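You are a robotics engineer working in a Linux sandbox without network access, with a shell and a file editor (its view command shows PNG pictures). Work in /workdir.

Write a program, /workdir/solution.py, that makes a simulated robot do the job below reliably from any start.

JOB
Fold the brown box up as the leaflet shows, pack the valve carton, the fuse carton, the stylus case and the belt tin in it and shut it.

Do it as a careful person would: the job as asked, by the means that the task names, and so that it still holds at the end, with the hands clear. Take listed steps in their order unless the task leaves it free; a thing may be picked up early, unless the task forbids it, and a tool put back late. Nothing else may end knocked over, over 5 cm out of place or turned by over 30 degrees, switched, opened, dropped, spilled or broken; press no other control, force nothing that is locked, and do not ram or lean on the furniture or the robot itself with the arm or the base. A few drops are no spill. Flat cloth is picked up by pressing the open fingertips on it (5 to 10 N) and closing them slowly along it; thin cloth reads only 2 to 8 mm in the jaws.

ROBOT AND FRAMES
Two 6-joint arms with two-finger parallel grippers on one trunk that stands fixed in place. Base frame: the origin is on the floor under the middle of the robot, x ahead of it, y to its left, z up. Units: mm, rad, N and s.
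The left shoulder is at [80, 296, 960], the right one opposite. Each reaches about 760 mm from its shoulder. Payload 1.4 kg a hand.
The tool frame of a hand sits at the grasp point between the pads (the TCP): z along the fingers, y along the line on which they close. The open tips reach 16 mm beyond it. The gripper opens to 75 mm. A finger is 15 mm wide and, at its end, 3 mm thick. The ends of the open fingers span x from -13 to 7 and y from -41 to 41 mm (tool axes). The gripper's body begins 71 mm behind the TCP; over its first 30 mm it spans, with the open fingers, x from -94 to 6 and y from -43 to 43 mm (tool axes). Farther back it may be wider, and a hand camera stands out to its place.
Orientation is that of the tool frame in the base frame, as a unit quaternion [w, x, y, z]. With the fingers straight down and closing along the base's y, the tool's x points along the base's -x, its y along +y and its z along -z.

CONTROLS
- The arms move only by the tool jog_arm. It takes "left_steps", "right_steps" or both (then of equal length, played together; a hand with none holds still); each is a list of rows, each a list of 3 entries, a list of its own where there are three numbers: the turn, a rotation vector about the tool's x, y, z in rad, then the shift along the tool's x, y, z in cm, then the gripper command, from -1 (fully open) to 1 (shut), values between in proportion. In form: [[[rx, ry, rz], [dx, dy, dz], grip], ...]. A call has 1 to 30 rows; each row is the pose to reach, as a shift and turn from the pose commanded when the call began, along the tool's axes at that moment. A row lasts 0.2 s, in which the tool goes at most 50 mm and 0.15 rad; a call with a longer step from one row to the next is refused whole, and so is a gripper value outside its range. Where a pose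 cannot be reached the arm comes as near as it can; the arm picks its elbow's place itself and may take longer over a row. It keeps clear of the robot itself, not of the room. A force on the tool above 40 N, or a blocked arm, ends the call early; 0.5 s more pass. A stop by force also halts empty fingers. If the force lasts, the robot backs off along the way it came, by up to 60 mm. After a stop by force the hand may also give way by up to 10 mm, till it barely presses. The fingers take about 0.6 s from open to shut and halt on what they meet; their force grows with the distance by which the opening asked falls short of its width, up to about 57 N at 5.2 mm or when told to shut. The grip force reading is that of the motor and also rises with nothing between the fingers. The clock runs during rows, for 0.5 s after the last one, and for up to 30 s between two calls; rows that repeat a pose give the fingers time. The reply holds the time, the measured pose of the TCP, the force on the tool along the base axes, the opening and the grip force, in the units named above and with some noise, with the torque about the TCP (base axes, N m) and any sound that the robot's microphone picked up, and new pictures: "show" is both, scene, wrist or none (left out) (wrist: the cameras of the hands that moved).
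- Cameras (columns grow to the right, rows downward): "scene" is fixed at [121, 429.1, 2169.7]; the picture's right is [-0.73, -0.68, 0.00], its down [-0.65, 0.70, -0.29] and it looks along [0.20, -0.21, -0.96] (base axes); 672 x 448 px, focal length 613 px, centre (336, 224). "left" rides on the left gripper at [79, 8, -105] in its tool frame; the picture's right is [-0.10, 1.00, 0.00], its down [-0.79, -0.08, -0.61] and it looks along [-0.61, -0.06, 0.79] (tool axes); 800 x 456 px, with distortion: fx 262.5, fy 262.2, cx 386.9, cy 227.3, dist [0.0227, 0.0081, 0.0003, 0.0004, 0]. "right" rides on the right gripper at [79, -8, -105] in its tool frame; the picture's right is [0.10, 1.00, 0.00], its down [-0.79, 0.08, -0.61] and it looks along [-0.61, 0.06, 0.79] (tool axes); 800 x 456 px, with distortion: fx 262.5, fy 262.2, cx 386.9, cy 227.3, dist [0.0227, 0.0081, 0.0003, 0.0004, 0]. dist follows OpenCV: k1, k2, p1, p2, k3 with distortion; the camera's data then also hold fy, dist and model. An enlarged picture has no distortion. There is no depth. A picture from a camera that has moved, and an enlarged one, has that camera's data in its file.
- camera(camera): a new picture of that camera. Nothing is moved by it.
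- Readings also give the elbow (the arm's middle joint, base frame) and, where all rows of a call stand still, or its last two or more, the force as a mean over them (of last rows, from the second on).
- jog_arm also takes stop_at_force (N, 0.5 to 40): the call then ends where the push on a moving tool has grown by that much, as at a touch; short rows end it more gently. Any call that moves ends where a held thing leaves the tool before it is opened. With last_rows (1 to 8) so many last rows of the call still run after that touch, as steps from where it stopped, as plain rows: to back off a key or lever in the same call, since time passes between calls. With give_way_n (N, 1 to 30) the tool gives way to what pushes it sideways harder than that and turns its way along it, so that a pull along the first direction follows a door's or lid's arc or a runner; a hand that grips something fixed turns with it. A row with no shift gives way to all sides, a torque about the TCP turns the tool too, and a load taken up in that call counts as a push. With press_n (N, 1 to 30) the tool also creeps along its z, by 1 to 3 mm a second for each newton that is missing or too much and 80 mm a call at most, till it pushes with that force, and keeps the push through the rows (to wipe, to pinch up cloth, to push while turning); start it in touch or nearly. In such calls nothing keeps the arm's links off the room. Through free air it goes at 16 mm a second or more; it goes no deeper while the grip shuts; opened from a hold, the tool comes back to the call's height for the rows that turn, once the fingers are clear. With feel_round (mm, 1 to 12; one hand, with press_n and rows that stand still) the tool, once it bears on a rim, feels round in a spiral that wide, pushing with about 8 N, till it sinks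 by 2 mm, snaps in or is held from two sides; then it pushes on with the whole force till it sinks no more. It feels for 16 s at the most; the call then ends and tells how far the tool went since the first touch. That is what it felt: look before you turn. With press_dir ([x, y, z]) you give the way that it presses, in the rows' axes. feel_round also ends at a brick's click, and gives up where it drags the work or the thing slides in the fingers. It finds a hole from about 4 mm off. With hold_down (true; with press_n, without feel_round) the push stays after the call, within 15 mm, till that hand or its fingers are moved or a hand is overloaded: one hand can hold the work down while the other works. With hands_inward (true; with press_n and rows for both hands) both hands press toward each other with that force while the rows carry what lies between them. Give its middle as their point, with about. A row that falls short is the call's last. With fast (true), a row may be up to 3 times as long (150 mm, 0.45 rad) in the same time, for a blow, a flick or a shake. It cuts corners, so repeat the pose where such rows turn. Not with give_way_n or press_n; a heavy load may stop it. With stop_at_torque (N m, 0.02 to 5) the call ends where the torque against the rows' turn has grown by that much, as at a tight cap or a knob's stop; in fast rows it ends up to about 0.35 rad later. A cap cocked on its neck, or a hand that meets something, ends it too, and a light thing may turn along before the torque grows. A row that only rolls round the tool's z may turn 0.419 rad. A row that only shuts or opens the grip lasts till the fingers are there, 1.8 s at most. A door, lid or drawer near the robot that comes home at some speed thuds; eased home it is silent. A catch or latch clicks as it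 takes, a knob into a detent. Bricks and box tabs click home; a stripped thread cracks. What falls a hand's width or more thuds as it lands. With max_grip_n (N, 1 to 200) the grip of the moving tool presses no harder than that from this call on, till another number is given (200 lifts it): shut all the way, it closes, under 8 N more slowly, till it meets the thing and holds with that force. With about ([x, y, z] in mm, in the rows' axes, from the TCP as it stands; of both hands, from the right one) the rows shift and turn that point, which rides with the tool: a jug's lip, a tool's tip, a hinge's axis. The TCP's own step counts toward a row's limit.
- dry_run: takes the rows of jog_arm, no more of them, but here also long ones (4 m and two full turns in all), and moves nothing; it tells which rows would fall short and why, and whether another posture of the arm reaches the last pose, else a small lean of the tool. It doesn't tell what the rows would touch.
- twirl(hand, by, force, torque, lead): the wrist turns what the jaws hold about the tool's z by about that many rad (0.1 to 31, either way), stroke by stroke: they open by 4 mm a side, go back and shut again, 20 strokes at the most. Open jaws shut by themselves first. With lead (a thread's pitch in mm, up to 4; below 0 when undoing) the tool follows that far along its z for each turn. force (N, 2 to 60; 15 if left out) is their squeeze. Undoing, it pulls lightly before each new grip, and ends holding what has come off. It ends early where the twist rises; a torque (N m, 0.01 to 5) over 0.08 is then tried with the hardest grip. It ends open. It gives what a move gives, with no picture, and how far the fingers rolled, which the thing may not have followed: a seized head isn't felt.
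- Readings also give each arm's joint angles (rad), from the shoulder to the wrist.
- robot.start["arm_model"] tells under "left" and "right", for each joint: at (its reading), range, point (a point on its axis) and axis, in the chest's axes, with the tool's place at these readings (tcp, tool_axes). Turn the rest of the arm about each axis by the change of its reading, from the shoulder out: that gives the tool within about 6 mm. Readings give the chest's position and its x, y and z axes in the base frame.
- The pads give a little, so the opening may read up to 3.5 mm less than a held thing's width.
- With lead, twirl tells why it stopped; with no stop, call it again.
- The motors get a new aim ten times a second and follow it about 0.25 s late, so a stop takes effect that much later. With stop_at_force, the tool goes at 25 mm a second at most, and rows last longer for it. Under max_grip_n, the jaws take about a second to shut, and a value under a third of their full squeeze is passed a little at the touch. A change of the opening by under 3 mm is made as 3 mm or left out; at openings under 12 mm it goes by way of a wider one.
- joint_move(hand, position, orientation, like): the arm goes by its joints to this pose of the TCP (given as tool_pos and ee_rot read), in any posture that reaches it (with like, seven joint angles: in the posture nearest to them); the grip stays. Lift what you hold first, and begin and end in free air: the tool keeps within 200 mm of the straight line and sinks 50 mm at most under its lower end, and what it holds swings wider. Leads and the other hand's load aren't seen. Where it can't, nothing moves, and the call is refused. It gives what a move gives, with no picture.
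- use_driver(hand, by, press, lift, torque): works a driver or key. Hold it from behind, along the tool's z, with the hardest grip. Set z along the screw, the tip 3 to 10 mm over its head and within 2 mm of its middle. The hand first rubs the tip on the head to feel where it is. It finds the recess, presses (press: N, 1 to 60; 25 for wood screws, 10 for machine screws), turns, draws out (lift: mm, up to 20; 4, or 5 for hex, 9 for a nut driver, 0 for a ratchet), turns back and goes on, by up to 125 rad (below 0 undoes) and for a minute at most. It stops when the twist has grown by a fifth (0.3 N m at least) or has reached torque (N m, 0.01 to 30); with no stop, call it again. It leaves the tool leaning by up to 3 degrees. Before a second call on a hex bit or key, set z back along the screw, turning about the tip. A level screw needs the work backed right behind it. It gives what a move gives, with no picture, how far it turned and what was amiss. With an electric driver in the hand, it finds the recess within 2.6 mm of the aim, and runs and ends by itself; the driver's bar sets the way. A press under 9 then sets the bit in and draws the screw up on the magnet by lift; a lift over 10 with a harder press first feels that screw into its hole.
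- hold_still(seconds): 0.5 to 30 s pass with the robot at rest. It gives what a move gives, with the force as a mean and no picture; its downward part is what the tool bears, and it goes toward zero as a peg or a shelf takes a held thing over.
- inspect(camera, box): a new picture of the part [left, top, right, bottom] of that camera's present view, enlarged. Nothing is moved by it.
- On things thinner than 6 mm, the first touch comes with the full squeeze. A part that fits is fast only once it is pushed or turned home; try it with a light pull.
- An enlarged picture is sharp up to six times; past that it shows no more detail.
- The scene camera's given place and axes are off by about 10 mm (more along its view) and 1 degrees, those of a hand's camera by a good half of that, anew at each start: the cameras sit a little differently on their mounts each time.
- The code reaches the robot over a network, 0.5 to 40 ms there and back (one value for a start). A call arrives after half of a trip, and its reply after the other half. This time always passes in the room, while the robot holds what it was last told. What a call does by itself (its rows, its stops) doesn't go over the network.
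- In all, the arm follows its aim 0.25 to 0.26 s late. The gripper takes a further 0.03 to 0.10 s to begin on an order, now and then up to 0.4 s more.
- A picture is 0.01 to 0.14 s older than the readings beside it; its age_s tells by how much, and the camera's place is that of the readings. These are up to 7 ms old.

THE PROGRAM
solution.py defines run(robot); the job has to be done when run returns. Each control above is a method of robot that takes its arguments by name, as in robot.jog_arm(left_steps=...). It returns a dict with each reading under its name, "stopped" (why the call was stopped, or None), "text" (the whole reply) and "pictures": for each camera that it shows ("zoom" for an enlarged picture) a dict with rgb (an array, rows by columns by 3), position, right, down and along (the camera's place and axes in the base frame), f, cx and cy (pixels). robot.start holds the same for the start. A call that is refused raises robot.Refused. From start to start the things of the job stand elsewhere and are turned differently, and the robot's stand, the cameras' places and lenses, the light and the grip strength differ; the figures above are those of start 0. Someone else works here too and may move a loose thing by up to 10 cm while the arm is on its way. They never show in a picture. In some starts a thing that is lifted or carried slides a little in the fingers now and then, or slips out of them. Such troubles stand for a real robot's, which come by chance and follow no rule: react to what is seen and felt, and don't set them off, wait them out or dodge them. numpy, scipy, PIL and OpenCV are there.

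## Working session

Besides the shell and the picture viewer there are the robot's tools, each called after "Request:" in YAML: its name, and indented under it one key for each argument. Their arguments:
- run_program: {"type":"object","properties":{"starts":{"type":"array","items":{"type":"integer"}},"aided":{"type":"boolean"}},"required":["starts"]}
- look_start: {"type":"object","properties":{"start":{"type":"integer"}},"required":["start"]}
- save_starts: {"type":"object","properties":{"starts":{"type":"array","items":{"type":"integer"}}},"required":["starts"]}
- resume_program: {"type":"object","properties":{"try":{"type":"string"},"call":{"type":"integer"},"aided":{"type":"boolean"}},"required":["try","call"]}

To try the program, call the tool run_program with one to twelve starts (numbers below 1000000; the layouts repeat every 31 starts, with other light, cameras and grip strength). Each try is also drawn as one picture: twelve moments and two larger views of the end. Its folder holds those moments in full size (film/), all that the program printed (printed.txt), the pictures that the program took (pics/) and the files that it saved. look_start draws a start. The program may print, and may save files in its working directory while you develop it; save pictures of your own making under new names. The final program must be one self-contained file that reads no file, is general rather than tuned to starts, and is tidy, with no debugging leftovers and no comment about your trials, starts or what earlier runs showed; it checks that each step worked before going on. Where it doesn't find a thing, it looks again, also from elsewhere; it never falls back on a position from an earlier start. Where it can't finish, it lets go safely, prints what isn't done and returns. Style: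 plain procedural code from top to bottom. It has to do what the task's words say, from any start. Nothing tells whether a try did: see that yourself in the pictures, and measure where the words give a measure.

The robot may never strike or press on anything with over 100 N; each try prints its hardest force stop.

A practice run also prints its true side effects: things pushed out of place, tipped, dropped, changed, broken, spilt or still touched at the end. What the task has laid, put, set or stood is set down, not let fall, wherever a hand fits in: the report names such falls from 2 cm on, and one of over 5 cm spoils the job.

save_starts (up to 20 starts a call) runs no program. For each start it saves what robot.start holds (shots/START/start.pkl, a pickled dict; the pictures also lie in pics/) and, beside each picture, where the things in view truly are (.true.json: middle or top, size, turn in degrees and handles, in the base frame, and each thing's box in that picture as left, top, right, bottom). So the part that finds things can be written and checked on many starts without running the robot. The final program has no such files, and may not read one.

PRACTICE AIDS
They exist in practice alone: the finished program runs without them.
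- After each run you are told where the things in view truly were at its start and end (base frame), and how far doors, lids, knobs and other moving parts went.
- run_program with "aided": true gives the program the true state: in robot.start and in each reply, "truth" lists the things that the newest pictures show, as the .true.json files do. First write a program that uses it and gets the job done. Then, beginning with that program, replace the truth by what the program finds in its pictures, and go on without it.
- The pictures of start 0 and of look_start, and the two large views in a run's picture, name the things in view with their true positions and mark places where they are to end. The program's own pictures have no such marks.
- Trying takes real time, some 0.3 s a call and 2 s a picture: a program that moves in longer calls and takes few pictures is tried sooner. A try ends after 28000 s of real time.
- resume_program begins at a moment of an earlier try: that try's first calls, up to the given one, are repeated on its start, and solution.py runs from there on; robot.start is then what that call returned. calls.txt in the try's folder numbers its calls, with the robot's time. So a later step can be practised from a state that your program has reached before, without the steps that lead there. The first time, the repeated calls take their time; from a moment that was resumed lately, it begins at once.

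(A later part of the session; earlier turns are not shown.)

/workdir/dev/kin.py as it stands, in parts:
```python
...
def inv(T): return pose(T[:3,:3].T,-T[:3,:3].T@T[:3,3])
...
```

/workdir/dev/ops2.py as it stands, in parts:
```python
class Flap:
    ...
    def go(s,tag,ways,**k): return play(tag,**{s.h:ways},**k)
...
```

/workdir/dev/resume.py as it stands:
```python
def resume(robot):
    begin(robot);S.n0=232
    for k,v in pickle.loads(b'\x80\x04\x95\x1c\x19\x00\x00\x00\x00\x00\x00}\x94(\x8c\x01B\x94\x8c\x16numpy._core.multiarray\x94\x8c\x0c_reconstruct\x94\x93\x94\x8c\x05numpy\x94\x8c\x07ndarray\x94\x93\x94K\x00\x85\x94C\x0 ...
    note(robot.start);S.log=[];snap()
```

View /workdir/pics/m.png

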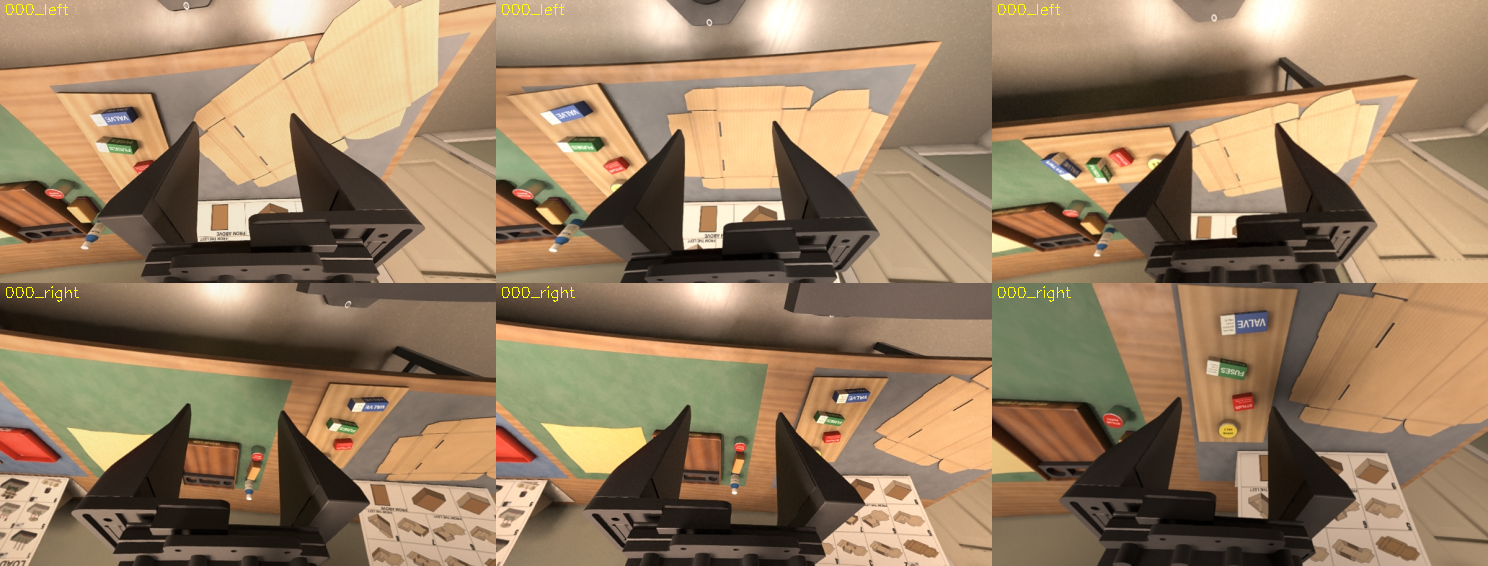

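```bash
cd /workdir; cat > src/a_kin.py <<'E'
"""Folds a flat mailer box, packs four things in it and shuts it.

Lengths are in mm, forces in N, and angles in degrees except for the arms' joints. The pose of a hand is that of the
middle between its fingertips. The box frame lies on the table under the middle of the box's floor, with +y toward the
lid and +x toward the side called right.
"""
from types import SimpleNamespace

import cv2
import numpy as np
from scipy.optimize import least_squares
from scipy.spatial.transform import Rotation

S = SimpleNamespace()
X, Y, Z = np.eye(3)
ZERO = np.zeros(3)
TABLE = 740.0


class Setback(Exception):
    """A step did not go as meant; the caller lets go, looks again and tries anew."""


# ---------------------------------------------------------------- geometry

def sin(angle):
    return np.sin(np.radians(angle))


def cos(angle):
    return np.cos(np.radians(angle))


def atan2(y, x):
    return np.degrees(np.arctan2(y, x))


def unit(vector):
    return vector / np.maximum(np.linalg.norm(vector, axis=-1, keepdims=True), 1e-9)


def heading(azimuth):
    return np.array([cos(azimuth), sin(azimuth), 0.0])


def pose(rotation, place=ZERO):
    T = np.eye(4)
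    T[:3, :3], T[:3, 3] = rotation, place
    return T


def shift(vector):
    return pose(np.eye(3), vector)


def raised(T, height):
    return shift(Z * height) @ T


def spin(vector):
    return cv2.Rodrigues(np.asarray(vector, float))[0]


def spin_of(rotation):
    return Rotation.from_matrix(rotation).as_rotvec()


def turn(axis, angle, point=ZERO):
    """The motion that turns by angle about the axis through point."""
    R = spin(np.asarray(axis, float) * np.radians(angle))
    return pose(R, point - R @ point)


def inverse(T):
    return pose(T[:3, :3].T, -T[:3, :3].T @ T[:3, 3])


def moved(T, points):
    return np.asarray(points, float) @ T[:3, :3].T + T[:3, 3]


def between(A, B, share):
    R = A[:3, :3] @ spin(share * spin_of(A[:3, :3].T @ B[:3, :3]))
    return pose(R, A[:3, 3] + share * (B[:3, 3] - A[:3, 3]))


def steps_needed(A, B, length, angle=0.12):
    far = np.linalg.norm(B[:3, 3] - A[:3, 3]) / length
    round_ = np.linalg.norm(spin_of(A[:3, :3].T @ B[:3, :3])) / angle
    return max(1, int(np.ceil(max(far, round_))))


def ramp(count, *ranges):
    """count even steps through each (first, last) pair, without the first values."""
    return list(zip(*[np.linspace(a, b, count + 1)[1:] for a, b in ranges]))


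def on_table(x, y, yaw):
    """The pose, or the array of poses, of something that lies flat on the table."""
    T = np.zeros(np.shape(x) + (4, 4))
    T[..., 0, 0] = T[..., 1, 1] = cos(yaw)
    T[..., 1, 0], T[..., 0, 1] = sin(yaw), -sin(yaw)
    T[..., 0, 3], T[..., 1, 3], T[..., 2, 3] = x, y, TABLE
    T[..., 2, 2] = T[..., 3, 3] = 1
    return T


def planar(T):
    return np.array([T[0, 3], T[1, 3], atan2(T[1, 0], T[0, 0])])


def hand_pose(place, camera_side, lean=0.0, toward=0.0):
    """Fingers down at place, the camera at the azimuth camera_side, the hand leaning toward another azimuth."""
    R = turn(heading(toward + 90), lean) @ turn(Z, camera_side) @ turn(X, 180)
    return pose(R[:3, :3], place)


def slanted(T, slant):
    """The hand leaning toward its camera, the lower corner of the fingertips at the height of their former end."""
    return T @ turn(Y, -slant) @ shift([0, 0, -6 * abs(np.tan(np.radians(slant)))])


# ---------------------------------------------------------------- the arms

HANDS = ('left', 'right')
SIDE = {'left': 1, 'right': -1}
OTHER = {'left': 'right', 'right': 'left'}
SHOULDER = {hand: np.array([60, 300 * SIDE[hand], 960.4]) for hand in HANDS}
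UPPER_ARM, FOREARM, FOREARM_BEND, WRIST_LINK = 263.9, 252.2, 0.240, 74.6
WRIST_TO_TIPS = np.array([43.9, 0, 182.0])
TCP_TO_TIPS = shift([0, 0, 16])
JOINTS = [0, 1, 3, 4, 5, 6]
LOWEST = np.array([-2.583, -1.536, 0.035, -1.536, 0.035, -2.059])
HIGHEST = np.array([3.019, 2.059, 3.054, 1.536, 3.107, 2.059])
STIFFNESS = np.array([80, 80, 80, 18, 11, 11.0]) * 1000
FRICTION_LAG = np.radians([0.15, 0.42, 0.42, 0.42, 0.3, 0.22])


def linkage(hand, q):
    """The pose of the fingertips, and a point on the axis and the axis of each joint."""
    side = SIDE[hand]
    swing = spin(-side * q[0] * Z)
    shoulder = SHOULDER[hand] + 20 * swing[:, 0]
    elbow = shoulder + UPPER_ARM * swing @ spin(q[1] * Y)[:, 2]
    wrist = elbow + FOREARM * swing @ spin((q[1] + q[2] - FOREARM_BEND) * Y)[:, 2]
    pitched = swing @ spin((q[1] + q[2] + q[3]) * Y)
    knuckle = wrist + WRIST_LINK * pitched[:, 2]
    R = pitched @ spin(-side * (q[4] - np.pi / 2) * X) @ spin(-side * q[5] * Z)
    points = np.array([SHOULDER[hand], shoulder, elbow, wrist, knuckle, knuckle])
    axes = np.array([-side * Z, swing[:, 1], swing[:, 1], swing[:, 1], -side * pitched[:, 0], -side * R[:, 2]])
    return pose(R, knuckle + R @ WRIST_TO_TIPS), points, axes


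def tips_at(hand, q):
    return linkage(hand, q)[0]


def jacobian(hand, q, point):
    """How a point that rides on the hand moves with each joint, a row to a joint."""
    _, points, axes = linkage(hand, q)
    return np.cross(axes, point - points)


def joints_for(hand, T):
    """The joint angles for a pose or an array of poses, and the room left to the nearest limit (below 0: none)."""
    side, R = SIDE[hand], T[..., :3, :3]
    wx, wy, wz = np.moveaxis(T[..., :3, 3] - R @ WRIST_TO_TIPS - SHOULDER[hand], -1, 0)
    swing = np.arctan2(wy, wx)
    c, s = np.cos(swing)[..., None], np.sin(swing)[..., None]
    out, across, up = c * R[..., 0, :] + s * R[..., 1, :], c * R[..., 1, :] - s * R[..., 0, :], R[..., 2, :]
    pitch = np.arctan2(out[..., 2], up[..., 2]) % (2 * np.pi)
    tilt = -np.arcsin(np.clip(across[..., 2], -1, 1))
    ahead = np.cos(pitch) * out[..., 0] - np.sin(pitch) * up[..., 0]
    along = np.sin(pitch) * out[..., 0] + np.cos(pitch) * up[..., 0]
    roll = np.arctan2(np.cos(tilt) * across[..., 0] + np.sin(tilt) * along, ahead)
    far, high = np.hypot(wx, wy) - 20 - WRIST_LINK * np.sin(pitch), wz - WRIST_LINK * np.cos(pitch)
    stretch = (far ** 2 + high ** 2 - UPPER_ARM ** 2 - FOREARM ** 2) / (2 * UPPER_ARM * FOREARM)
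    bend = np.arccos(np.clip(stretch, -1, 1))
    lift = np.arctan2(far, high) - np.arctan2(FOREARM * np.sin(bend), UPPER_ARM + FOREARM * np.cos(bend))
    elbow = bend + FOREARM_BEND
    q = np.stack([-side * swing, lift, elbow, pitch - lift - elbow, np.pi / 2 - side * tilt, -side * roll], -1)
    reading = q - S.offset[hand]
    room = np.minimum(reading - LOWEST, HIGHEST - reading).min(-1)
    return q, np.minimum(room, 2 * (1 - stretch) - 0.06)


def finger_corners(gap, sign):
    """The hull of one finger in the hand's frame."""
    sections = [(0, -6, 2.3), (-26, -29, 7), (-46, -46, 17), (-66, -84, 27)]
    corners = [(x, sign * (gap / 2 + y), z) for z, back, thick in sections for x in (6, back) for y in (0, thick)]
    return np.array(corners, float)


def block(xs, ys, zs):
    return np.array([(x, y, z) for x in xs for y in ys for z in zs], float)


PALM = block((-95, 8), (-70, 70), (-84, -130))
WRIST = block((-80, -8), (-36, 36), (-130, -260))
CAMERA = block((0, 100), (-28, 28), (-105, -150))


def hand_parts(gap):
    return [finger_corners(gap, 1), finger_corners(gap, -1), PALM, WRIST, CAMERA]


E
cat > src/c_box.py <<'E'
# ---------------------------------------------------------------- the box and how it is seen

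HALF_CARD = 1.4


def mirrored(outline):
    return [(-x, y) for x, y in reversed(outline)]


def whole(half):
    return half + mirrored(half)


def panel_table():
    """For each panel: its parent, a point on its crease, the azimuth at which it lies from there, its outline."""
    panels = {
        'floor': (None, (0, 0), 0, whole([(96.5, -69), (96.5, 69)])),
        'front wall': ('floor', (0, -69), -90, whole([(97.6, -117), (97.6, -69)])),
        'wall top': ('front wall', (0, -117), -90, whole([(93.4, -124), (93.4, -117)])),
        'inner wall': ('wall top', (0, -124), -90,
                       whole([(35.6, -168), (37.5, -171), (68.3, -171), (70.3, -168), (90.5, -168), (93, -124)])),
        'back wall': ('floor', (0, 69), 90, whole([(96.7, 69), (96.7, 117)])),
        'lid': ('back wall', (0, 117), 90, whole([(92.8, 117), (92.8, 246)])),
        'lid flap': ('lid', (0, 246), 90, whole([(87.9, 246), (76.3, 285.6)])),
    }
    side = [(96.5, -65.8), (144.5, -65.8), (144.5, 65.8), (96.5, 65.8)]
    back_ear = [(99.8, 65.8), (142.6, 65.8), (142.7, 100.8), (133, 120.6), (99.8, 120.6)]
    front_ear = [(99.6, -124.5), (132.3, -124.5), (142.2, -104.9), (142.3, -65.8), (99.6, -65.8)]
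    wing = [(92.2, 122.7), (100.5, 124.8), (108.6, 130.1), (116.4, 138.7), (125, 151.4), (132.8, 167.2), (133, 223),
            (92.2, 239.2)]
    for name, sign in (('left', -1), ('right', 1)):
        flip = mirrored if sign < 0 else list
        panels[name + ' side'] = ('floor', (96.5 * sign, 0), 90 - 90 * sign, flip(side))
        panels[name + ' back ear'] = (name + ' side', (120 * sign, 65.8), 90, flip(back_ear))
        panels[name + ' front ear'] = (name + ' side', (120 * sign, -65.8), -90, flip(front_ear))
        panels[name + ' lid wing'] = ('lid', (92.2 * sign, 192), 90 - 90 * sign, flip(wing))
    return {name: SimpleNamespace(parent=parent, crease=np.r_[crease, HALF_CARD], out=out,
                                  axis=np.cross(heading(out), Z), outline=np.array(outline, float))
            for name, (parent, crease, out, outline) in panels.items()}


PANELS = panel_table()
NAMES = list(PANELS)


def lineage(name):
    return [] if name == 'floor' else [name] + lineage(PANELS[name].parent)


def edge_table():
    """Points along all outlines of the flat blank, each with its panel, its way, and the crease that it lies on."""
    rows = []
    for index, (name, panel) in enumerate(PANELS.items()):
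        creases = [name] * (name != 'floor') + [other for other in NAMES if PANELS[other].parent == name]
        for a, b in zip(panel.outline, np.roll(panel.outline, -1, 0)):
            length = np.linalg.norm(b - a)
            count = int((length - 2) / 4.5) if length > 7.5 else 0
            for share in (np.arange(count) + 0.5) / max(count, 1):
                point, way = np.r_[a + share * (b - a), HALF_CARD], np.r_[(b - a) / length, 0]
                on = [other for other in creases if abs(way @ PANELS[other].axis) > 0.99
                      and abs((point - PANELS[other].crease) @ heading(PANELS[other].out)) < 1]
                rows.append((index, point, way, NAMES.index(on[0]) if on else 0))
    panel, point, way, crease = (np.array(column) for column in zip(*rows))
    return SimpleNamespace(panel=panel, point=point, way=way, crease=crease)


def border_table():
    """For each panel, the lines that bound it as rows of (a, b, c), with a x + b y + c above 0 inside."""
    table = np.zeros((len(NAMES), 8, 3)) + [0, 0, 99]
    for index, panel in enumerate(PANELS.values()):
        hull = cv2.convexHull(panel.outline.astype('f4'))[:, 0].astype(float)
        inward = unit((np.roll(hull, -1, 0) - hull)[:, ::-1] * [-1, 1])
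        table[index, :len(hull)] = np.c_[inward, -(inward * hull).sum(1)]
    return table


EDGES, BORDERS = edge_table(), border_table()
CARRIES = np.array([[name in lineage(other) for other in NAMES] for name in NAMES])


def panel_frames(angles):
    """Where each panel of the flat blank gets to at these crease angles, in the box frame."""
    frames = {'floor': np.eye(4)}
    for name in NAMES[1:]:
        panel = PANELS[name]
        frames[name] = frames[panel.parent] @ turn(panel.axis, angles[name], panel.crease)
    return np.array(list(frames.values()))


def rays_meet_card(frames, eye, points, own):
    """Whether the sight line to each point meets another panel before the point, and whether behind it."""
    R, place = frames[:, :3, :3], frames[:, :3, 3]
    start = np.einsum('pji,pj->pi', R, eye - place)
    ray = (points - eye) @ R
    rise = np.where(abs(ray[..., 2]) < 1e-6, 1e-6, ray[..., 2])
    share = (HALF_CARD - start[:, None, 2]) / rise
    hit = start[:, None, :2] + share[..., None] * ray[..., :2]
    inside = (hit @ BORDERS[:, :, :2].transpose(0, 2, 1) + BORDERS[:, None, :, 2]).min(2)
    inside[own, np.arange(len(own))] = -99
    beyond = (share - 1) * abs(rise)
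    return ((inside > -1) & (share > 0) & (beyond < -2)).any(0), ((inside > -2.5) & (beyond >= -2)).any(0)


def visible_edges(angles, eye, part=None):
    """The edge points that show from eye, in the box frame; clear tells those with no card behind them."""
    frames = panel_frames(angles)
    fold = np.array([90] + [angles[name] for name in NAMES[1:]])[EDGES.crease]
    pick = (fold > 25) & (CARRIES[NAMES.index(part)][EDGES.panel] if part else True)
    panel, on_crease, fold = EDGES.panel[pick], EDGES.crease[pick] > 0, fold[pick]
    R = frames[panel, :3, :3]
    point = np.einsum('nij,nj->ni', R, EDGES.point[pick]) + frames[panel, :3, 3]
    way, face = np.einsum('nij,nj->ni', R, EDGES.way[pick]), R[:, :, 2]
    outward, sight = np.cross(way, face), unit(eye - point)
    facing, cut_shows = (sight * face).sum(1), (sight * outward).sum(1) > 0
    inner = on_crease & (facing > 0)
    layer = np.where(inner, 1, np.sign(facing) * np.where(cut_shows, -1, 1))
    away = outward * np.maximum(abs(facing), 0.05)[:, None] + face * (0.1 * layer)[:, None]
    point = point + HALF_CARD * (face * layer[:, None] - outward * (inner * np.minimum(fold / 90, 2))[:, None])
    hidden, backed = rays_meet_card(frames, eye, point, panel)
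    keep = ~hidden & (point[:, 2] > -1)
    return SimpleNamespace(point=point[keep], way=way[keep], away=away[keep], panel=panel[keep], frames=frames,
                           clear=(~backed & ~inner)[keep], crease=on_crease[keep])


def project(view, points):
    """The pixels of points given in the camera's frame; points out of its field land outside the picture."""
    depth = np.maximum(points[..., 2], 1.0)
    x, y = np.clip(points[..., 0] / depth, -3, 3), np.clip(points[..., 1] / depth, -3, 3)
    k1, k2, p1, p2, k3 = view.dist
    r = np.minimum(x * x + y * y, 4)
    grow = 1 + r * (k1 + r * (k2 + r * k3))
    x, y = x * grow + 2 * p1 * x * y + p2 * (r + 2 * x * x), y * grow + p1 * (r + 2 * y * y) + 2 * p2 * x * y
    return np.stack([x, y], -1) * view.focal + view.centre


def lookup(image, pixels):
    """The image's values at the nearest pixels, and 0 outside it."""
    column, row = np.rint(pixels[..., 0]).astype(int), np.rint(pixels[..., 1]).astype(int)
    inside = (column >= 0) & (column < image.shape[1]) & (row >= 0) & (row < image.shape[0])
    values = image[np.where(inside, row, 0), np.where(inside, column, 0)]
    return values * inside.reshape(inside.shape + (1,) * (image.ndim - 2))


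def make_view(picture, hand, camera, hands):
    """A picture with its camera's true pose and the mask of where no hand is; hands holds their poses and gaps."""
    rgb = picture['rgb'].astype('f4')
    view = SimpleNamespace(rgb=rgb, hand=hand, pose=camera, dist=picture.get('dist', np.zeros(5)), slopes={},
                           focal=np.array([picture['f'], picture.get('fy', picture['f'])]),
                           centre=np.array([picture['cx'], picture['cy']]) - 0.5)
    view.shades = np.dstack([rgb[..., 0] - 1.15 * rgb[..., 2], rgb.mean(2)])
    covered = np.zeros(rgb.shape[:2], 'u1')
    for name, (T, gap) in hands.items():
        parts = hand_parts(gap)[:3 if name == hand else 5]
        for corners in parts:
            points = moved(inverse(camera) @ T, corners)
            if points[:, 2].max() > 30:
                cv2.fillConvexPoly(covered, cv2.convexHull(np.rint(project(view, points)).astype('i4')), 1)
    covered[:2], covered[-2:], covered[:, :2], covered[:, -2:] = 1, 1, 1, 1
    view.room = cv2.distanceTransform(1 - covered, cv2.DIST_L2, 3)
    return view


def slopes(view, blur):
    """The gradients of brownness and of brightness, each against the brightness round it, and the free mask."""
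    if blur not in view.slopes:
        soft = cv2.GaussianBlur(view.shades, (0, 0), blur)
        down, right = np.gradient(soft, axis=(0, 1))
        scale = 2.5 * blur / (soft[..., 1:] + 15)
        free = (view.room > 4 + blur)[..., None]
        view.slopes[blur] = (np.dstack([right * scale, down * scale]) * free).astype('f4')
    return view.slopes[blur]


def image_edges(view, seen, edges):
    """Pixels, unit normals and lengths of the edge points; seen is the box's pose in the camera, or several."""
    R, place = np.swapaxes(seen[..., :3, :3], -1, -2), seen[..., None, :3, 3]
    pixels = project(view, edges.point @ R + place)
    along = project(view, (edges.point + edges.way) @ R + place) - pixels
    normal = unit(along[..., ::-1] * [1, -1])
    outward = project(view, (edges.point + edges.away) @ R + place) - pixels
    return pixels, normal * np.sign((normal * outward).sum(-1, keepdims=True)), np.linalg.norm(along, axis=-1)


def edge_score(view, seen, edges, blur):
    """How well the picture bears these edges out."""
    pixels, normal, length = image_edges(view, seen, edges)
    slope = lookup(slopes(view, blur), pixels)
    across = slope[..., :2] * normal[..., :1] + slope[..., 2:] * normal[..., 1:]
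    along = slope[..., :2] * normal[..., 1:] - slope[..., 2:] * normal[..., :1]
    outline = np.tanh(-across[..., 0] / 0.25) - np.tanh(abs(along[..., 0]) / 0.25)
    shading = np.tanh(abs(across[..., 1]) / 0.2) - np.tanh(abs(along[..., 1]) / 0.2)
    score = np.where(edges.clear, 0.8 * outline + 0.3 * shading, np.where(edges.crease, 0.25, 0.6) * shading)
    return ((score - 0.15 * slope.any(-1)) * np.minimum(length, 1.0)).sum(-1)


def search_pose(view, box, angles, reach, swing, step):
    """The best pose on a grid round box, reach wide to all sides and turned by up to swing."""
    edges = visible_edges(angles, moved(inverse(box), view.pose[:3, 3]))
    sparse = slice(None, None, 3 if step > 5 else 2)
    edges = SimpleNamespace(**{key: value[sparse] for key, value in vars(edges).items()})
    x, y, yaw = planar(box)
    far = np.linalg.norm(view.pose[:3, 3] - box[:3, 3])
    blur = float(np.clip(np.round(0.7 * step * view.focal[0] / far), 2, 6))
    dx, dy = np.mgrid[-reach:reach + 1:step, -reach:reach + 1:step].reshape(2, -1)
    best = (-np.inf, box)
    for twist in np.arange(-swing, swing + 0.1, step / 2):
        boxes = on_table(x + dx, y + dy, yaw + twist)
        score = edge_score(view, inverse(view.pose) @ boxes, edges, blur)
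        if score.max() > best[0]:
            best = (score.max(), boxes[score.argmax()])
    return best[1]


def search_angle(view, box, angles, name, low, high):
    seen, eye = inverse(view.pose) @ box, moved(inverse(box), view.pose[:3, 3])
    tries = np.arange(low, high + 0.1, 2.5)
    scores = [edge_score(view, seen, visible_edges({**angles, name: angle}, eye, name), 1.5) for angle in tries]
    return tries[np.argmax(scores)]


def nearest_edges(view, pixels, normal, clear, radius):
    """For each pixel, how far along its normal the picture's edge lies, whether there is one, and whether it shows."""
    offsets = np.arange(-radius - 1, radius + 1.1, 0.5)
    grid = (pixels[:, None] + normal[:, None] * offsets[:, None]).astype('f4')
    soft = cv2.GaussianBlur(view.shades, (0, 0), max(0.7, radius / 10))
    profile = cv2.remap(soft, grid[..., 0], grid[..., 1], cv2.INTER_LINEAR, borderMode=cv2.BORDER_REPLICATE)
    fall = (profile[:, :-2] - profile[:, 2:]) / (profile[..., 1].mean(1) + 15)[:, None, None] * max(1, radius / 8)
    strength = np.where(clear[:, None], fall[..., 0] + 0.25 * abs(fall[..., 1]), abs(fall[..., 1]))
    strength = strength * (lookup(view.room, grid)[:, 1:-1] > 3)
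    offsets, rows = offsets[1:-1], np.arange(len(pixels))
    peak = np.clip((strength * (1 - 0.5 * (offsets / radius) ** 2)).argmax(1), 1, len(offsets) - 2)
    before, top, after = (strength[rows, peak + k] for k in (-1, 0, 1))
    offset = offsets[peak] + np.clip(0.25 * (before - after) / np.minimum(before - 2 * top + after, -1e-6), -0.5, 0.5)
    shows = lookup(view.room, pixels) > 6
    return offset, shows & (top > np.where(clear, 0.04, 0.025)) & (top >= np.maximum(before, after)), shows


def fit_box(view, box, angles, slack, pose_slack, radii):
    """Draws the box's pose and the angles named in slack to the picture's edges; the slacks say how far they may go."""
    names, angles, eye = list(slack), dict(angles), view.pose[:3, 3]
    prior = 1 / np.r_[pose_slack, [slack[name] for name in names]] ** 2
    gone = np.zeros(len(prior))
    for radius in radii:
        seen = inverse(view.pose) @ box
        edges = visible_edges(angles, moved(inverse(box), eye))
        pixels, normal, length = image_edges(view, seen, edges)
        offset, found, shows = nearest_edges(view, pixels, normal, edges.clear, radius)
        motions = [np.broadcast_to(axis, edges.point.shape) for axis in (X, Y, Z)]
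        motions += [np.cross(np.radians(axis), edges.point) for axis in (X, Y, Z)]
        for name in names:
            index, panel = NAMES.index(name), PANELS[name]
            frame = edges.frames[index]
            swing = np.cross(np.radians(frame[:3, :3] @ panel.axis), edges.point - moved(frame, panel.crease))
            motions.append(swing * CARRIES[index][edges.panel][:, None])
        nudged = project(view, moved(seen, edges.point + 0.01 * np.array(motions)))
        rates = ((nudged - pixels) * normal).sum(-1).T / 0.01
        trust = found * np.minimum(length, 1) * np.where(edges.clear, 1, np.where(edges.crease, 0.1, 0.3))
        change = np.zeros(len(prior))
        for scale in (radius, radius / 2, radius / 3, radius / 4):
            weight = trust / (1 + ((offset - rates @ change) / scale) ** 2) ** 2 / max(1, radius / 4) ** 2
            known = rates.T @ (rates * weight[:, None])
            change = np.linalg.solve(known + np.diag(prior), rates.T @ (weight * offset) - prior * gone)
        gone += change
        box = box @ pose(spin(np.radians(change[3:6])), change[:3])
        for name, step in zip(names, change[6:]):
            angles[name] += step
    agrees, counts = found & (abs(offset - rates @ change) < 1.3), shows & edges.clear
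    doubt = np.sqrt(np.diag(np.linalg.inv(known + np.diag(prior))))
    return SimpleNamespace(box=box, angles=angles, known=known[:6, :6], doubt=dict(zip(names, doubt[6:])),
                           place_doubt=doubt[[0, 1, 5]].max(), support=(agrees & counts).sum(),
                           match=(agrees & counts).sum() / max(counts.sum(), 1))


E
cat > dev/t_track.py <<'E'
import sys,pickle,time,glob
for f in ('a_kin','c_box'): exec(open(f'/workdir/src/{f}.py').read())
np.set_printoptions(precision=1,suppress=True,linewidth=200)
S.offset={'left':np.radians([-1.38,1.05,-1.35,2.24,-1.02,2.19]),'right':np.radians([0.86,-0.22,1.08,-1.14,1.19,3.48])}
MT={'left':(5.63,-2.22,-2.58,.07,.58,-.07),'right':(3.85,.1,1.97,-.34,-.2,.24)}
def mkview(r,h):
    p=r['pictures'][h];C=pose(Rotation.from_matrix(np.array([p['right'],p['down'],p['along']]).T).as_matrix(),p['position'])
    q={k:np.array(r[k+'_joint angles'])[JOINTS] for k in HANDS};T={k:tips_at(k,q[k]+S.offset[k]) for k in HANDS};m=MT[h]
    tw=inverse(TCP_TO_TIPS)@pose(spin(np.radians(m[3:])),m[:3])@TCP_TO_TIPS
    return make_view(p,h,T[h]@tw@inverse(tips_at(h,q[h]))@C,{k:(T[k],r[k+'_finger_gap']) for k in HANDS})
def overlay(v,box,angles):
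    e=visible_edges(angles,moved(inverse(box),v.pose[:3,3]));px,n,l=image_edges(v,inverse(v.pose)@box,e);o=v.rgb[...,::-1].astype('u1').copy()
    o[(v.room>0)&(v.room<1.5)]=(255,0,255)
    for a,c,k in zip(px,e.clear,e.crease):cv2.circle(o,tuple(int(x) for x in np.rint(a*4)),4,(0,255,0) if c else (255,255,0) if k else (255,0,0),-1,cv2.LINE_AA,2)
    return o
def cases(runs):
    for run in runs:
        try:L=pickle.load(open(f'/workdir/runs/{run:03d}_start2/log.pkl','rb'))
        except Exception:continue
        if not isinstance(L[0],dict):continue
        for i,d in enumerate(L[1:],1):
            r=d['r']
            if 'left_joint angles' not in r or r is L[i-1]['r']:continue
            T={t['name']:t for t in r.get('truth',[])}
            if 'brown box' not in T or T['brown box']['tilt']>1:continue
            for h in HANDS:
                if h in r.get('pictures',{}):
                    b=T['brown box'];A={n:d['truth'].get('brown box '+n,{}).get('now',0) for n in NAMES[1:]}
                    yield run,i,h,r,on_table(*b['centre'][:2],b['yaw'])@shift([0,1.9,0]),A,[n for n in NAMES[1:] if 'brown box '+n in T]
if __name__=='__main__':
    ims=[];rng=np.random.default_rng(0)
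    for run,i,h,r,B,A,fresh in cases(map(int,sys.argv[1:])):
        t=time.time();v=mkview(r,h);B0=on_table(*(planar(B)+rng.uniform(-1,1,3)*[12,12,5]));A0={k:a+rng.uniform(-4,4)*(a>3) for k,a in A.items()}
        B1=search_pose(v,B0,A0,20,8,4);f=fit_box(v,B1,A0,{k:5 for k in A if A[k]>3},[20,20,2,.4,.4,10],(8,6,4,3,3))
        print(run,i,h,planar(f.box)-planar(B),f'z{f.box[2,3]-740:.1f} m{f.match:.2f} n{f.support} d{f.place_doubt:.1f}',' '.join(f"{''.join(w[0] for w in k.split())}{f.angles[k]-A[k]:.0f}" for k in f.doubt if k in fresh and f.doubt[k]<2 and abs(f.angles[k]-A[k])>2),f'{time.time()-t:.1f}s')
        ims.append(overlay(v,f.box,f.angles))
    pickle.dump(ims,open('/tmp/ims.pkl','wb'))
E
python3 dev/t_track.py 26 27 33 34 35 37 43 44 48 59 68 69
```

```text
33 45 right [-6.5 -0.4  1.2] z0.1 m0.85 n40 d1.4 fw-7 0.5s
33 46 right [-0.6  0.9  1.6] z1.2 m0.92 n22 d2.1  0.2s
33 47 left [-0.8  3.1  0.8] z1.7 m0.47 n48 d0.5 rbe-2 0.2s
34 12 right [-1.3  0.7  0.8] z-0.0 m0.80 n41 d0.7 lfe-4 0.2s
34 13 right [-2.9  0.9  1. ] z0.8 m0.81 n22 d1.7  0.2s
34 14 left [-2.   4.6  0.4] z0.9 m0.66 n25 d0.8 fw-2 lbe3 0.3s
35 2 right [-8.3 -7.1  0.9] z-4.9 m0.77 n54 d1.6 fw-3 lfe-2 rbe-2 0.2s
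35 3 right [-2.1  0.3  0.9] z-0.7 m0.88 n66 d0.8  0.2s
44 22 left [-0.9 11.3  0.6] z1.5 m0.18 n5 d0.4 fw-6 ls4 lbe-5 lfe3 0.4s
44 22 right [-7.1 -4.1  2.2] z0.9 m0.05 n3 d1.5  0.3s
44 31 left [ 2.7 -2.8  0.9] z1.0 m0.83 n58 d0.9  0.2s
48 59 left [-1.8 -3.4  0.7] z1.8 m0.82 n77 d1.0 lbe2 lfe5 0.3s
59 34 left [-0.6 -2.   0.9] z0.7 m0.91 n84 d0.8  0.3s
68 17 left [-1.2 -1.7  0.8] z1.8 m0.73 n38 d0.9  0.3s
```

```bash
cd /workdir; cat > dev/show.py <<'E'
import pickle,sys,cv2,numpy as np
ims=pickle.load(open('/tmp/ims.pkl','rb'));k=[int(a) for a in sys.argv[1:]] or range(len(ims));ims=[ims[i] for i in k]
for i,o in zip(k,ims):cv2.putText(o,str(i),(8,24),0,.8,(0,255,255),2)
c=2 if len(ims)<=6 else 3
while len(ims)%c:ims.append(ims[0]*0)
m=np.vstack([np.hstack(ims[i:i+c]) for i in range(0,len(ims),c)])
cv2.imwrite('/workdir/pics/m.png',m if c==2 else cv2.resize(m,None,fx=2/3,fy=2/3,interpolation=cv2.INTER_AREA))
E
python3 dev/show.py 2 6 8 9 12 13; ls runs/069_start2/pics | head -4; cat runs/069_start2/pics/*left.json | head -c 600
```

```text
278_left.json
278_left.png
278_scene.json
278_scene.png
{"position": [271.6, 157.1, 896.4], "right": [0.6179, 0.7839, 0.0601], "down": [0.3647, -0.3535, 0.8614], "along": [0.6966, -0.5103, -0.5043], "f": 262.5, "cx": 386.9, "cy": 227.3, "fy": 262.2, "dist": [0.0227, 0.0081, 0.0003, 0.0004, 0], "model": "radial", "age_s": 0.041}{"position": [356.7, 281.7, 928.1], "right": [0.5475, 0.6524, -0.524], "down": [0.6953, -0.0063, 0.7187], "along": [0.4656, -0.7578, -0.457], "f": 262.5, "cx": 386.9, "cy": 227.3, "fy": 262.2, "dist": [0.0227, 0.0081, 0.0003, 0.0004, 0], "model": "radial", "age_s": 0.051}{"position": [366.5, 311.1, 859.2], "right": [0.5373, 0
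```

View /workdir/pics/m.png

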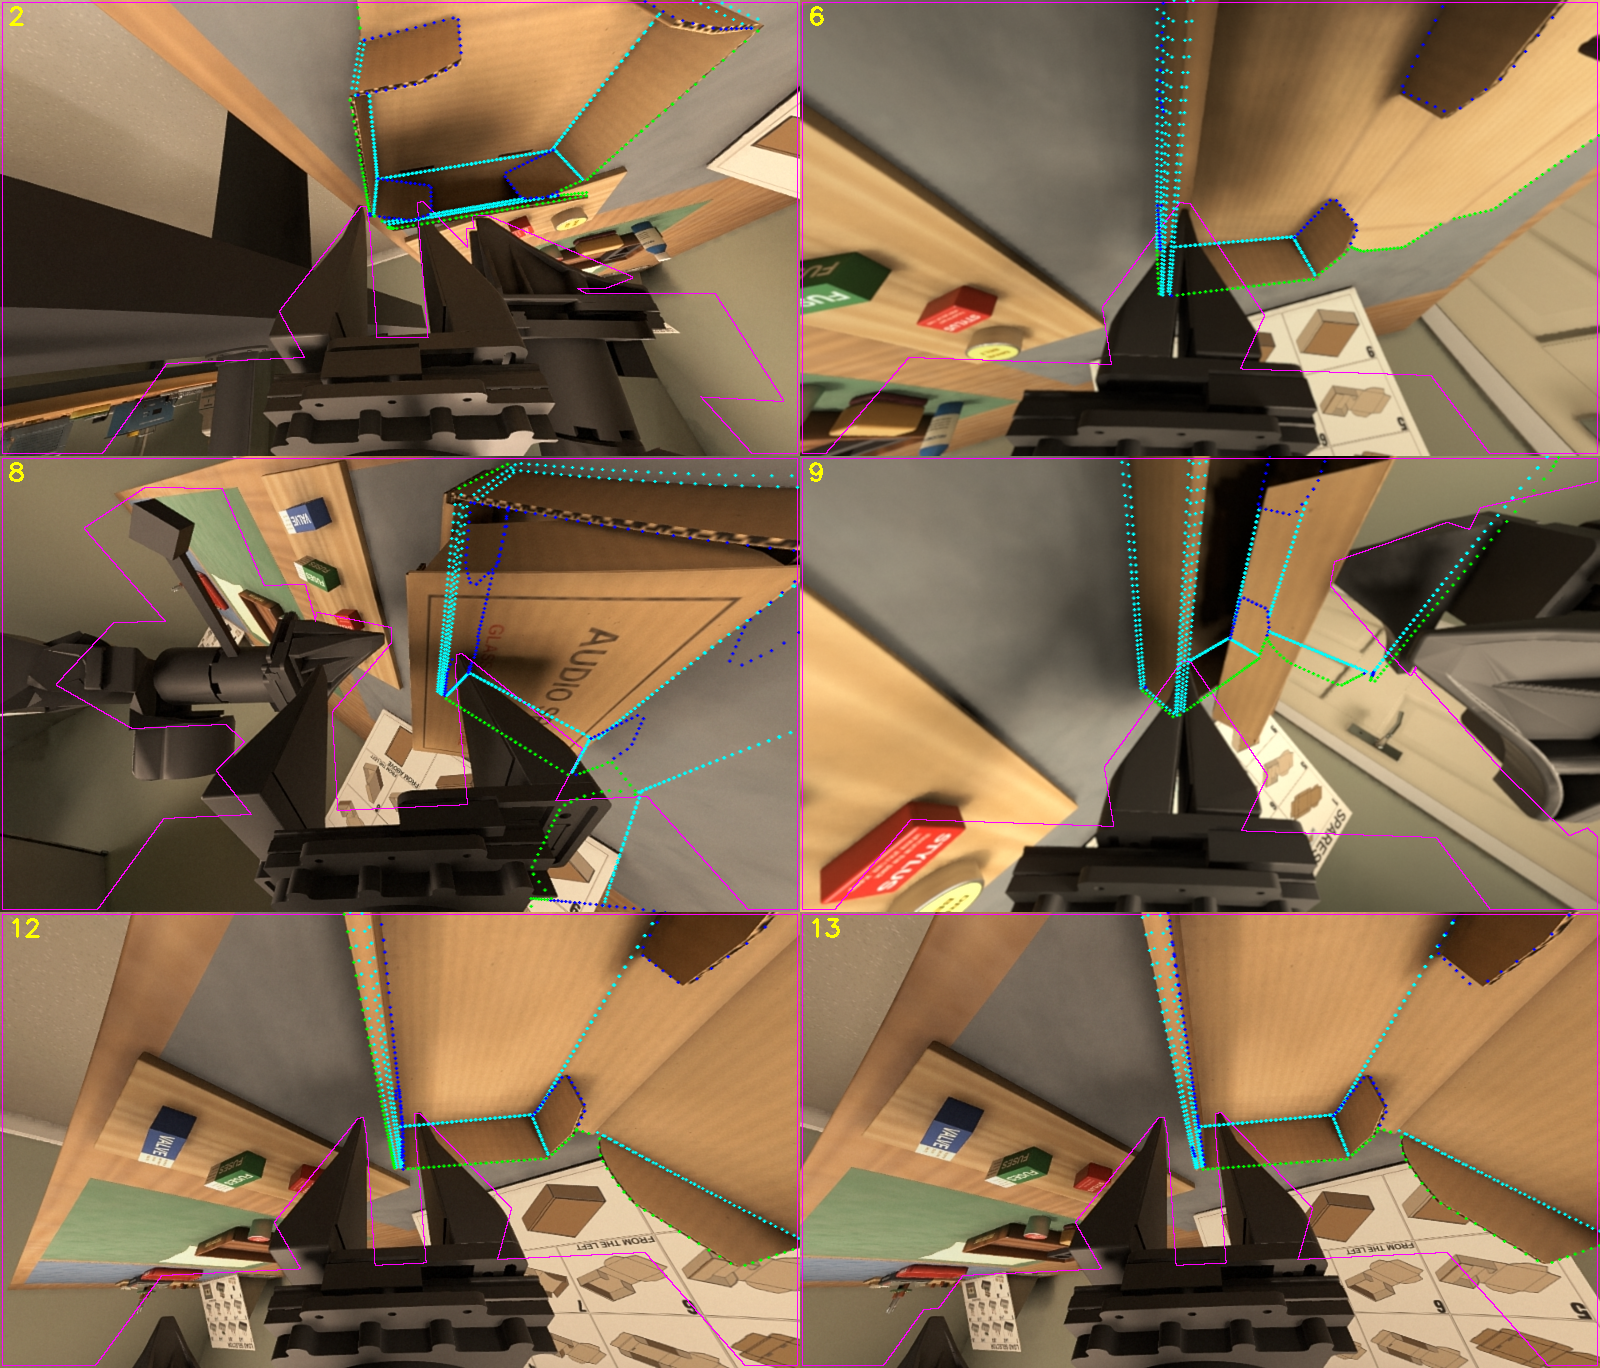

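```bash
cd /workdir; python3 - <<'E'
s=open('src/a_kin.py').read()
s=s.replace("sections = [(0, -6, 2.3), (-26, -29, 7), (-46, -46, 17), (-66, -84, 27)]","sections = [(0, -6, 2.3), (-26, -29, 7), (-46, -46, 17), (-70, -88, 32)]")
open('src/a_kin.py','w').write(s)
E
cat > dev/t_first.py <<'E'
import sys,pickle,time,json
for f in ('a_kin','c_box'): exec(open(f'/workdir/src/{f}.py').read())
np.set_printoptions(precision=1,suppress=True,linewidth=200)
S.offset={h:np.zeros(6) for h in HANDS}
exec(open('/workdir/dev/t_track.py').read().split("def overlay")[1].split("def cases")[0].join(["def overlay",""]))
A={n:0. for n in NAMES[1:]};ims=[];tips={h:[] for h in HANDS}
def tip_pixels(rgb,v,h):
    out=[]
    for sg in (-1,1):
        p=project(v,moved(inverse(v.pose)@v.T,[6,sg*38.6,0]));c,r=np.rint(p).astype(int);g=rgb[r-30:r+45,c-30:c+31].max(2).astype('f4')
        g=cv2.resize(g,None,fx=4,fy=4,interpolation=cv2.INTER_CUBIC);dark=np.percentile(g[-60:],12);bright=np.median(g[:60])
        n,lab=cv2.connectedComponents((g<(dark+bright)/2).astype('u1'));k=np.bincount(lab[-8:][lab[-8:]>0]).argmax();rows,cols=np.nonzero(lab==k);top=rows<rows.min()+10
        out+=[(cols[top].mean()+.5)/4-.5+c-30-p[0],(rows[top].mean()+.5)/4-.5+r-30-p[1],bright-dark]
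    return out
for n in range(31):
    r=pickle.load(open(f'/workdir/shots/{n}/start.pkl','rb'));b=[t for t in json.load(open(f'/workdir/shots/{n}/pics/000_scene.true.json'))['things']+json.load(open(f'/workdir/shots/{n}/pics/000_left.true.json'))['things'] if t['name']=='brown box'][0]
    T={k:tips_at(k,np.array(r[k+'_joint angles'])[JOINTS]) for k in HANDS}
    for h in HANDS:
        p=r['pictures'][h];C=pose(Rotation.from_matrix(np.array([p['right'],p['down'],p['along']]).T).as_matrix(),p['position'])
        v=make_view(p,h,C,{k:(T[k],75) for k in HANDS});w,x,y,z=r[h+'_ee_rot'];v.T=pose(Rotation.from_quat([x,y,z,w]).as_matrix(),r[h+'_tool_pos'])@TCP_TO_TIPS;tips[h].append(tip_pixels(p['rgb'],v,h))
        if h=='right' or len(sys.argv)>1:continue
        t=time.time();B=search_pose(v,on_table(450,150,0),A,220,60,10);f=fit_box(v,B,A,{},[30,30,30,5,5,8],(24,24,16,12,8,5,4,3,3))
        print(n,planar(B)-[*b['centre'][:2],b['yaw']],f'm{f.match:.2f} n{f.support} {time.time()-t:.1f}s');ims.append(overlay(v,f.box,A))
for h in HANDS:
    a=np.array(tips[h]);ok=(a[:,2]>50)&(a[:,5]>50);print(h,ok.sum(),a[ok].mean(0),a[ok].std(0))
pickle.dump(ims,open('/tmp/ims.pkl','wb'))
E
python3 dev/t_first.py
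```

```text
0 [-280. -254.  -29.] m0.22 n32 3.6s
1 [  6. -20.   1.] m0.81 n187 3.3s
2 [ 18. -10.  -3.] m0.90 n217 3.7s
3 [ 10. -12.   3.] m0.83 n197 4.1s
4 [-14.   6.  -0.] m0.78 n191 3.8s
5 [-2. 11.  2.] m0.90 n183 3.4s
6 [15. 11.  3.] m0.85 n199 3.4s
7 [ 3. -2. -1.] m0.86 n198 3.5s
8 [ 25. -16.  -7.] m0.81 n184 3.3s
9 [ 18. -21.  -3.] m0.64 n123 3.3s
10 [-1. -2. -1.] m0.79 n189 3.2s
11 [  4. -15.  -2.] m0.88 n155 3.5s
12 [ 10. -30.  -2.] m0.89 n216 3.3s
13 [-5. 10.  1.] m0.87 n172 3.2s
14 [ 3. -5. -5.] m0.82 n213 3.5s
15 [-15.  -2.  -4.] m0.86 n183 3.5s
16 [ 10. -26.  -5.] m0.83 n200 3.4s
17 [-8.  1. -4.] m0.75 n163 3.6s
18 [-7. 15.  0.] m0.75 n196 3.4s
19 [ -9. -12.   4.] m0.88 n154 3.8s
20 [ 7. -2. -0.] m0.86 n203 3.7s
21 [17. -4.  2.] m0.89 n201 3.4s
22 [13. -4.  3.] m0.90 n199 3.2s
23 [12.  5.  1.] m0.86 n204 3.2s
24 [-33. -32.  -6.] m0.30 n55 3.3s
25 [ 23. -35.  -1.] m0.90 n212 3.5s
26 [-37.   0.  -2.] m0.90 n196 3.6s
27 [-4. -3.  3.] m0.89 n199 3.2s
28 [ -2. -12.  -7.] m0.72 n180 3.9s
29 [ 1. 16.  5.] m0.81 n187 3.8s
30 [-15. -12.  -1.] m0.85 n209 3.7s
left 31 [ -3.3  -2.6 124.2   1.9   1.5 182. ] [11.6 11.5 40.1  7.4  6.3 25.4]
right 25 [ -1.1   2.1 149.9   5.    1.1  94.5] [ 7.5  6.1 29.3  7.8  8.2 29.3]
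```

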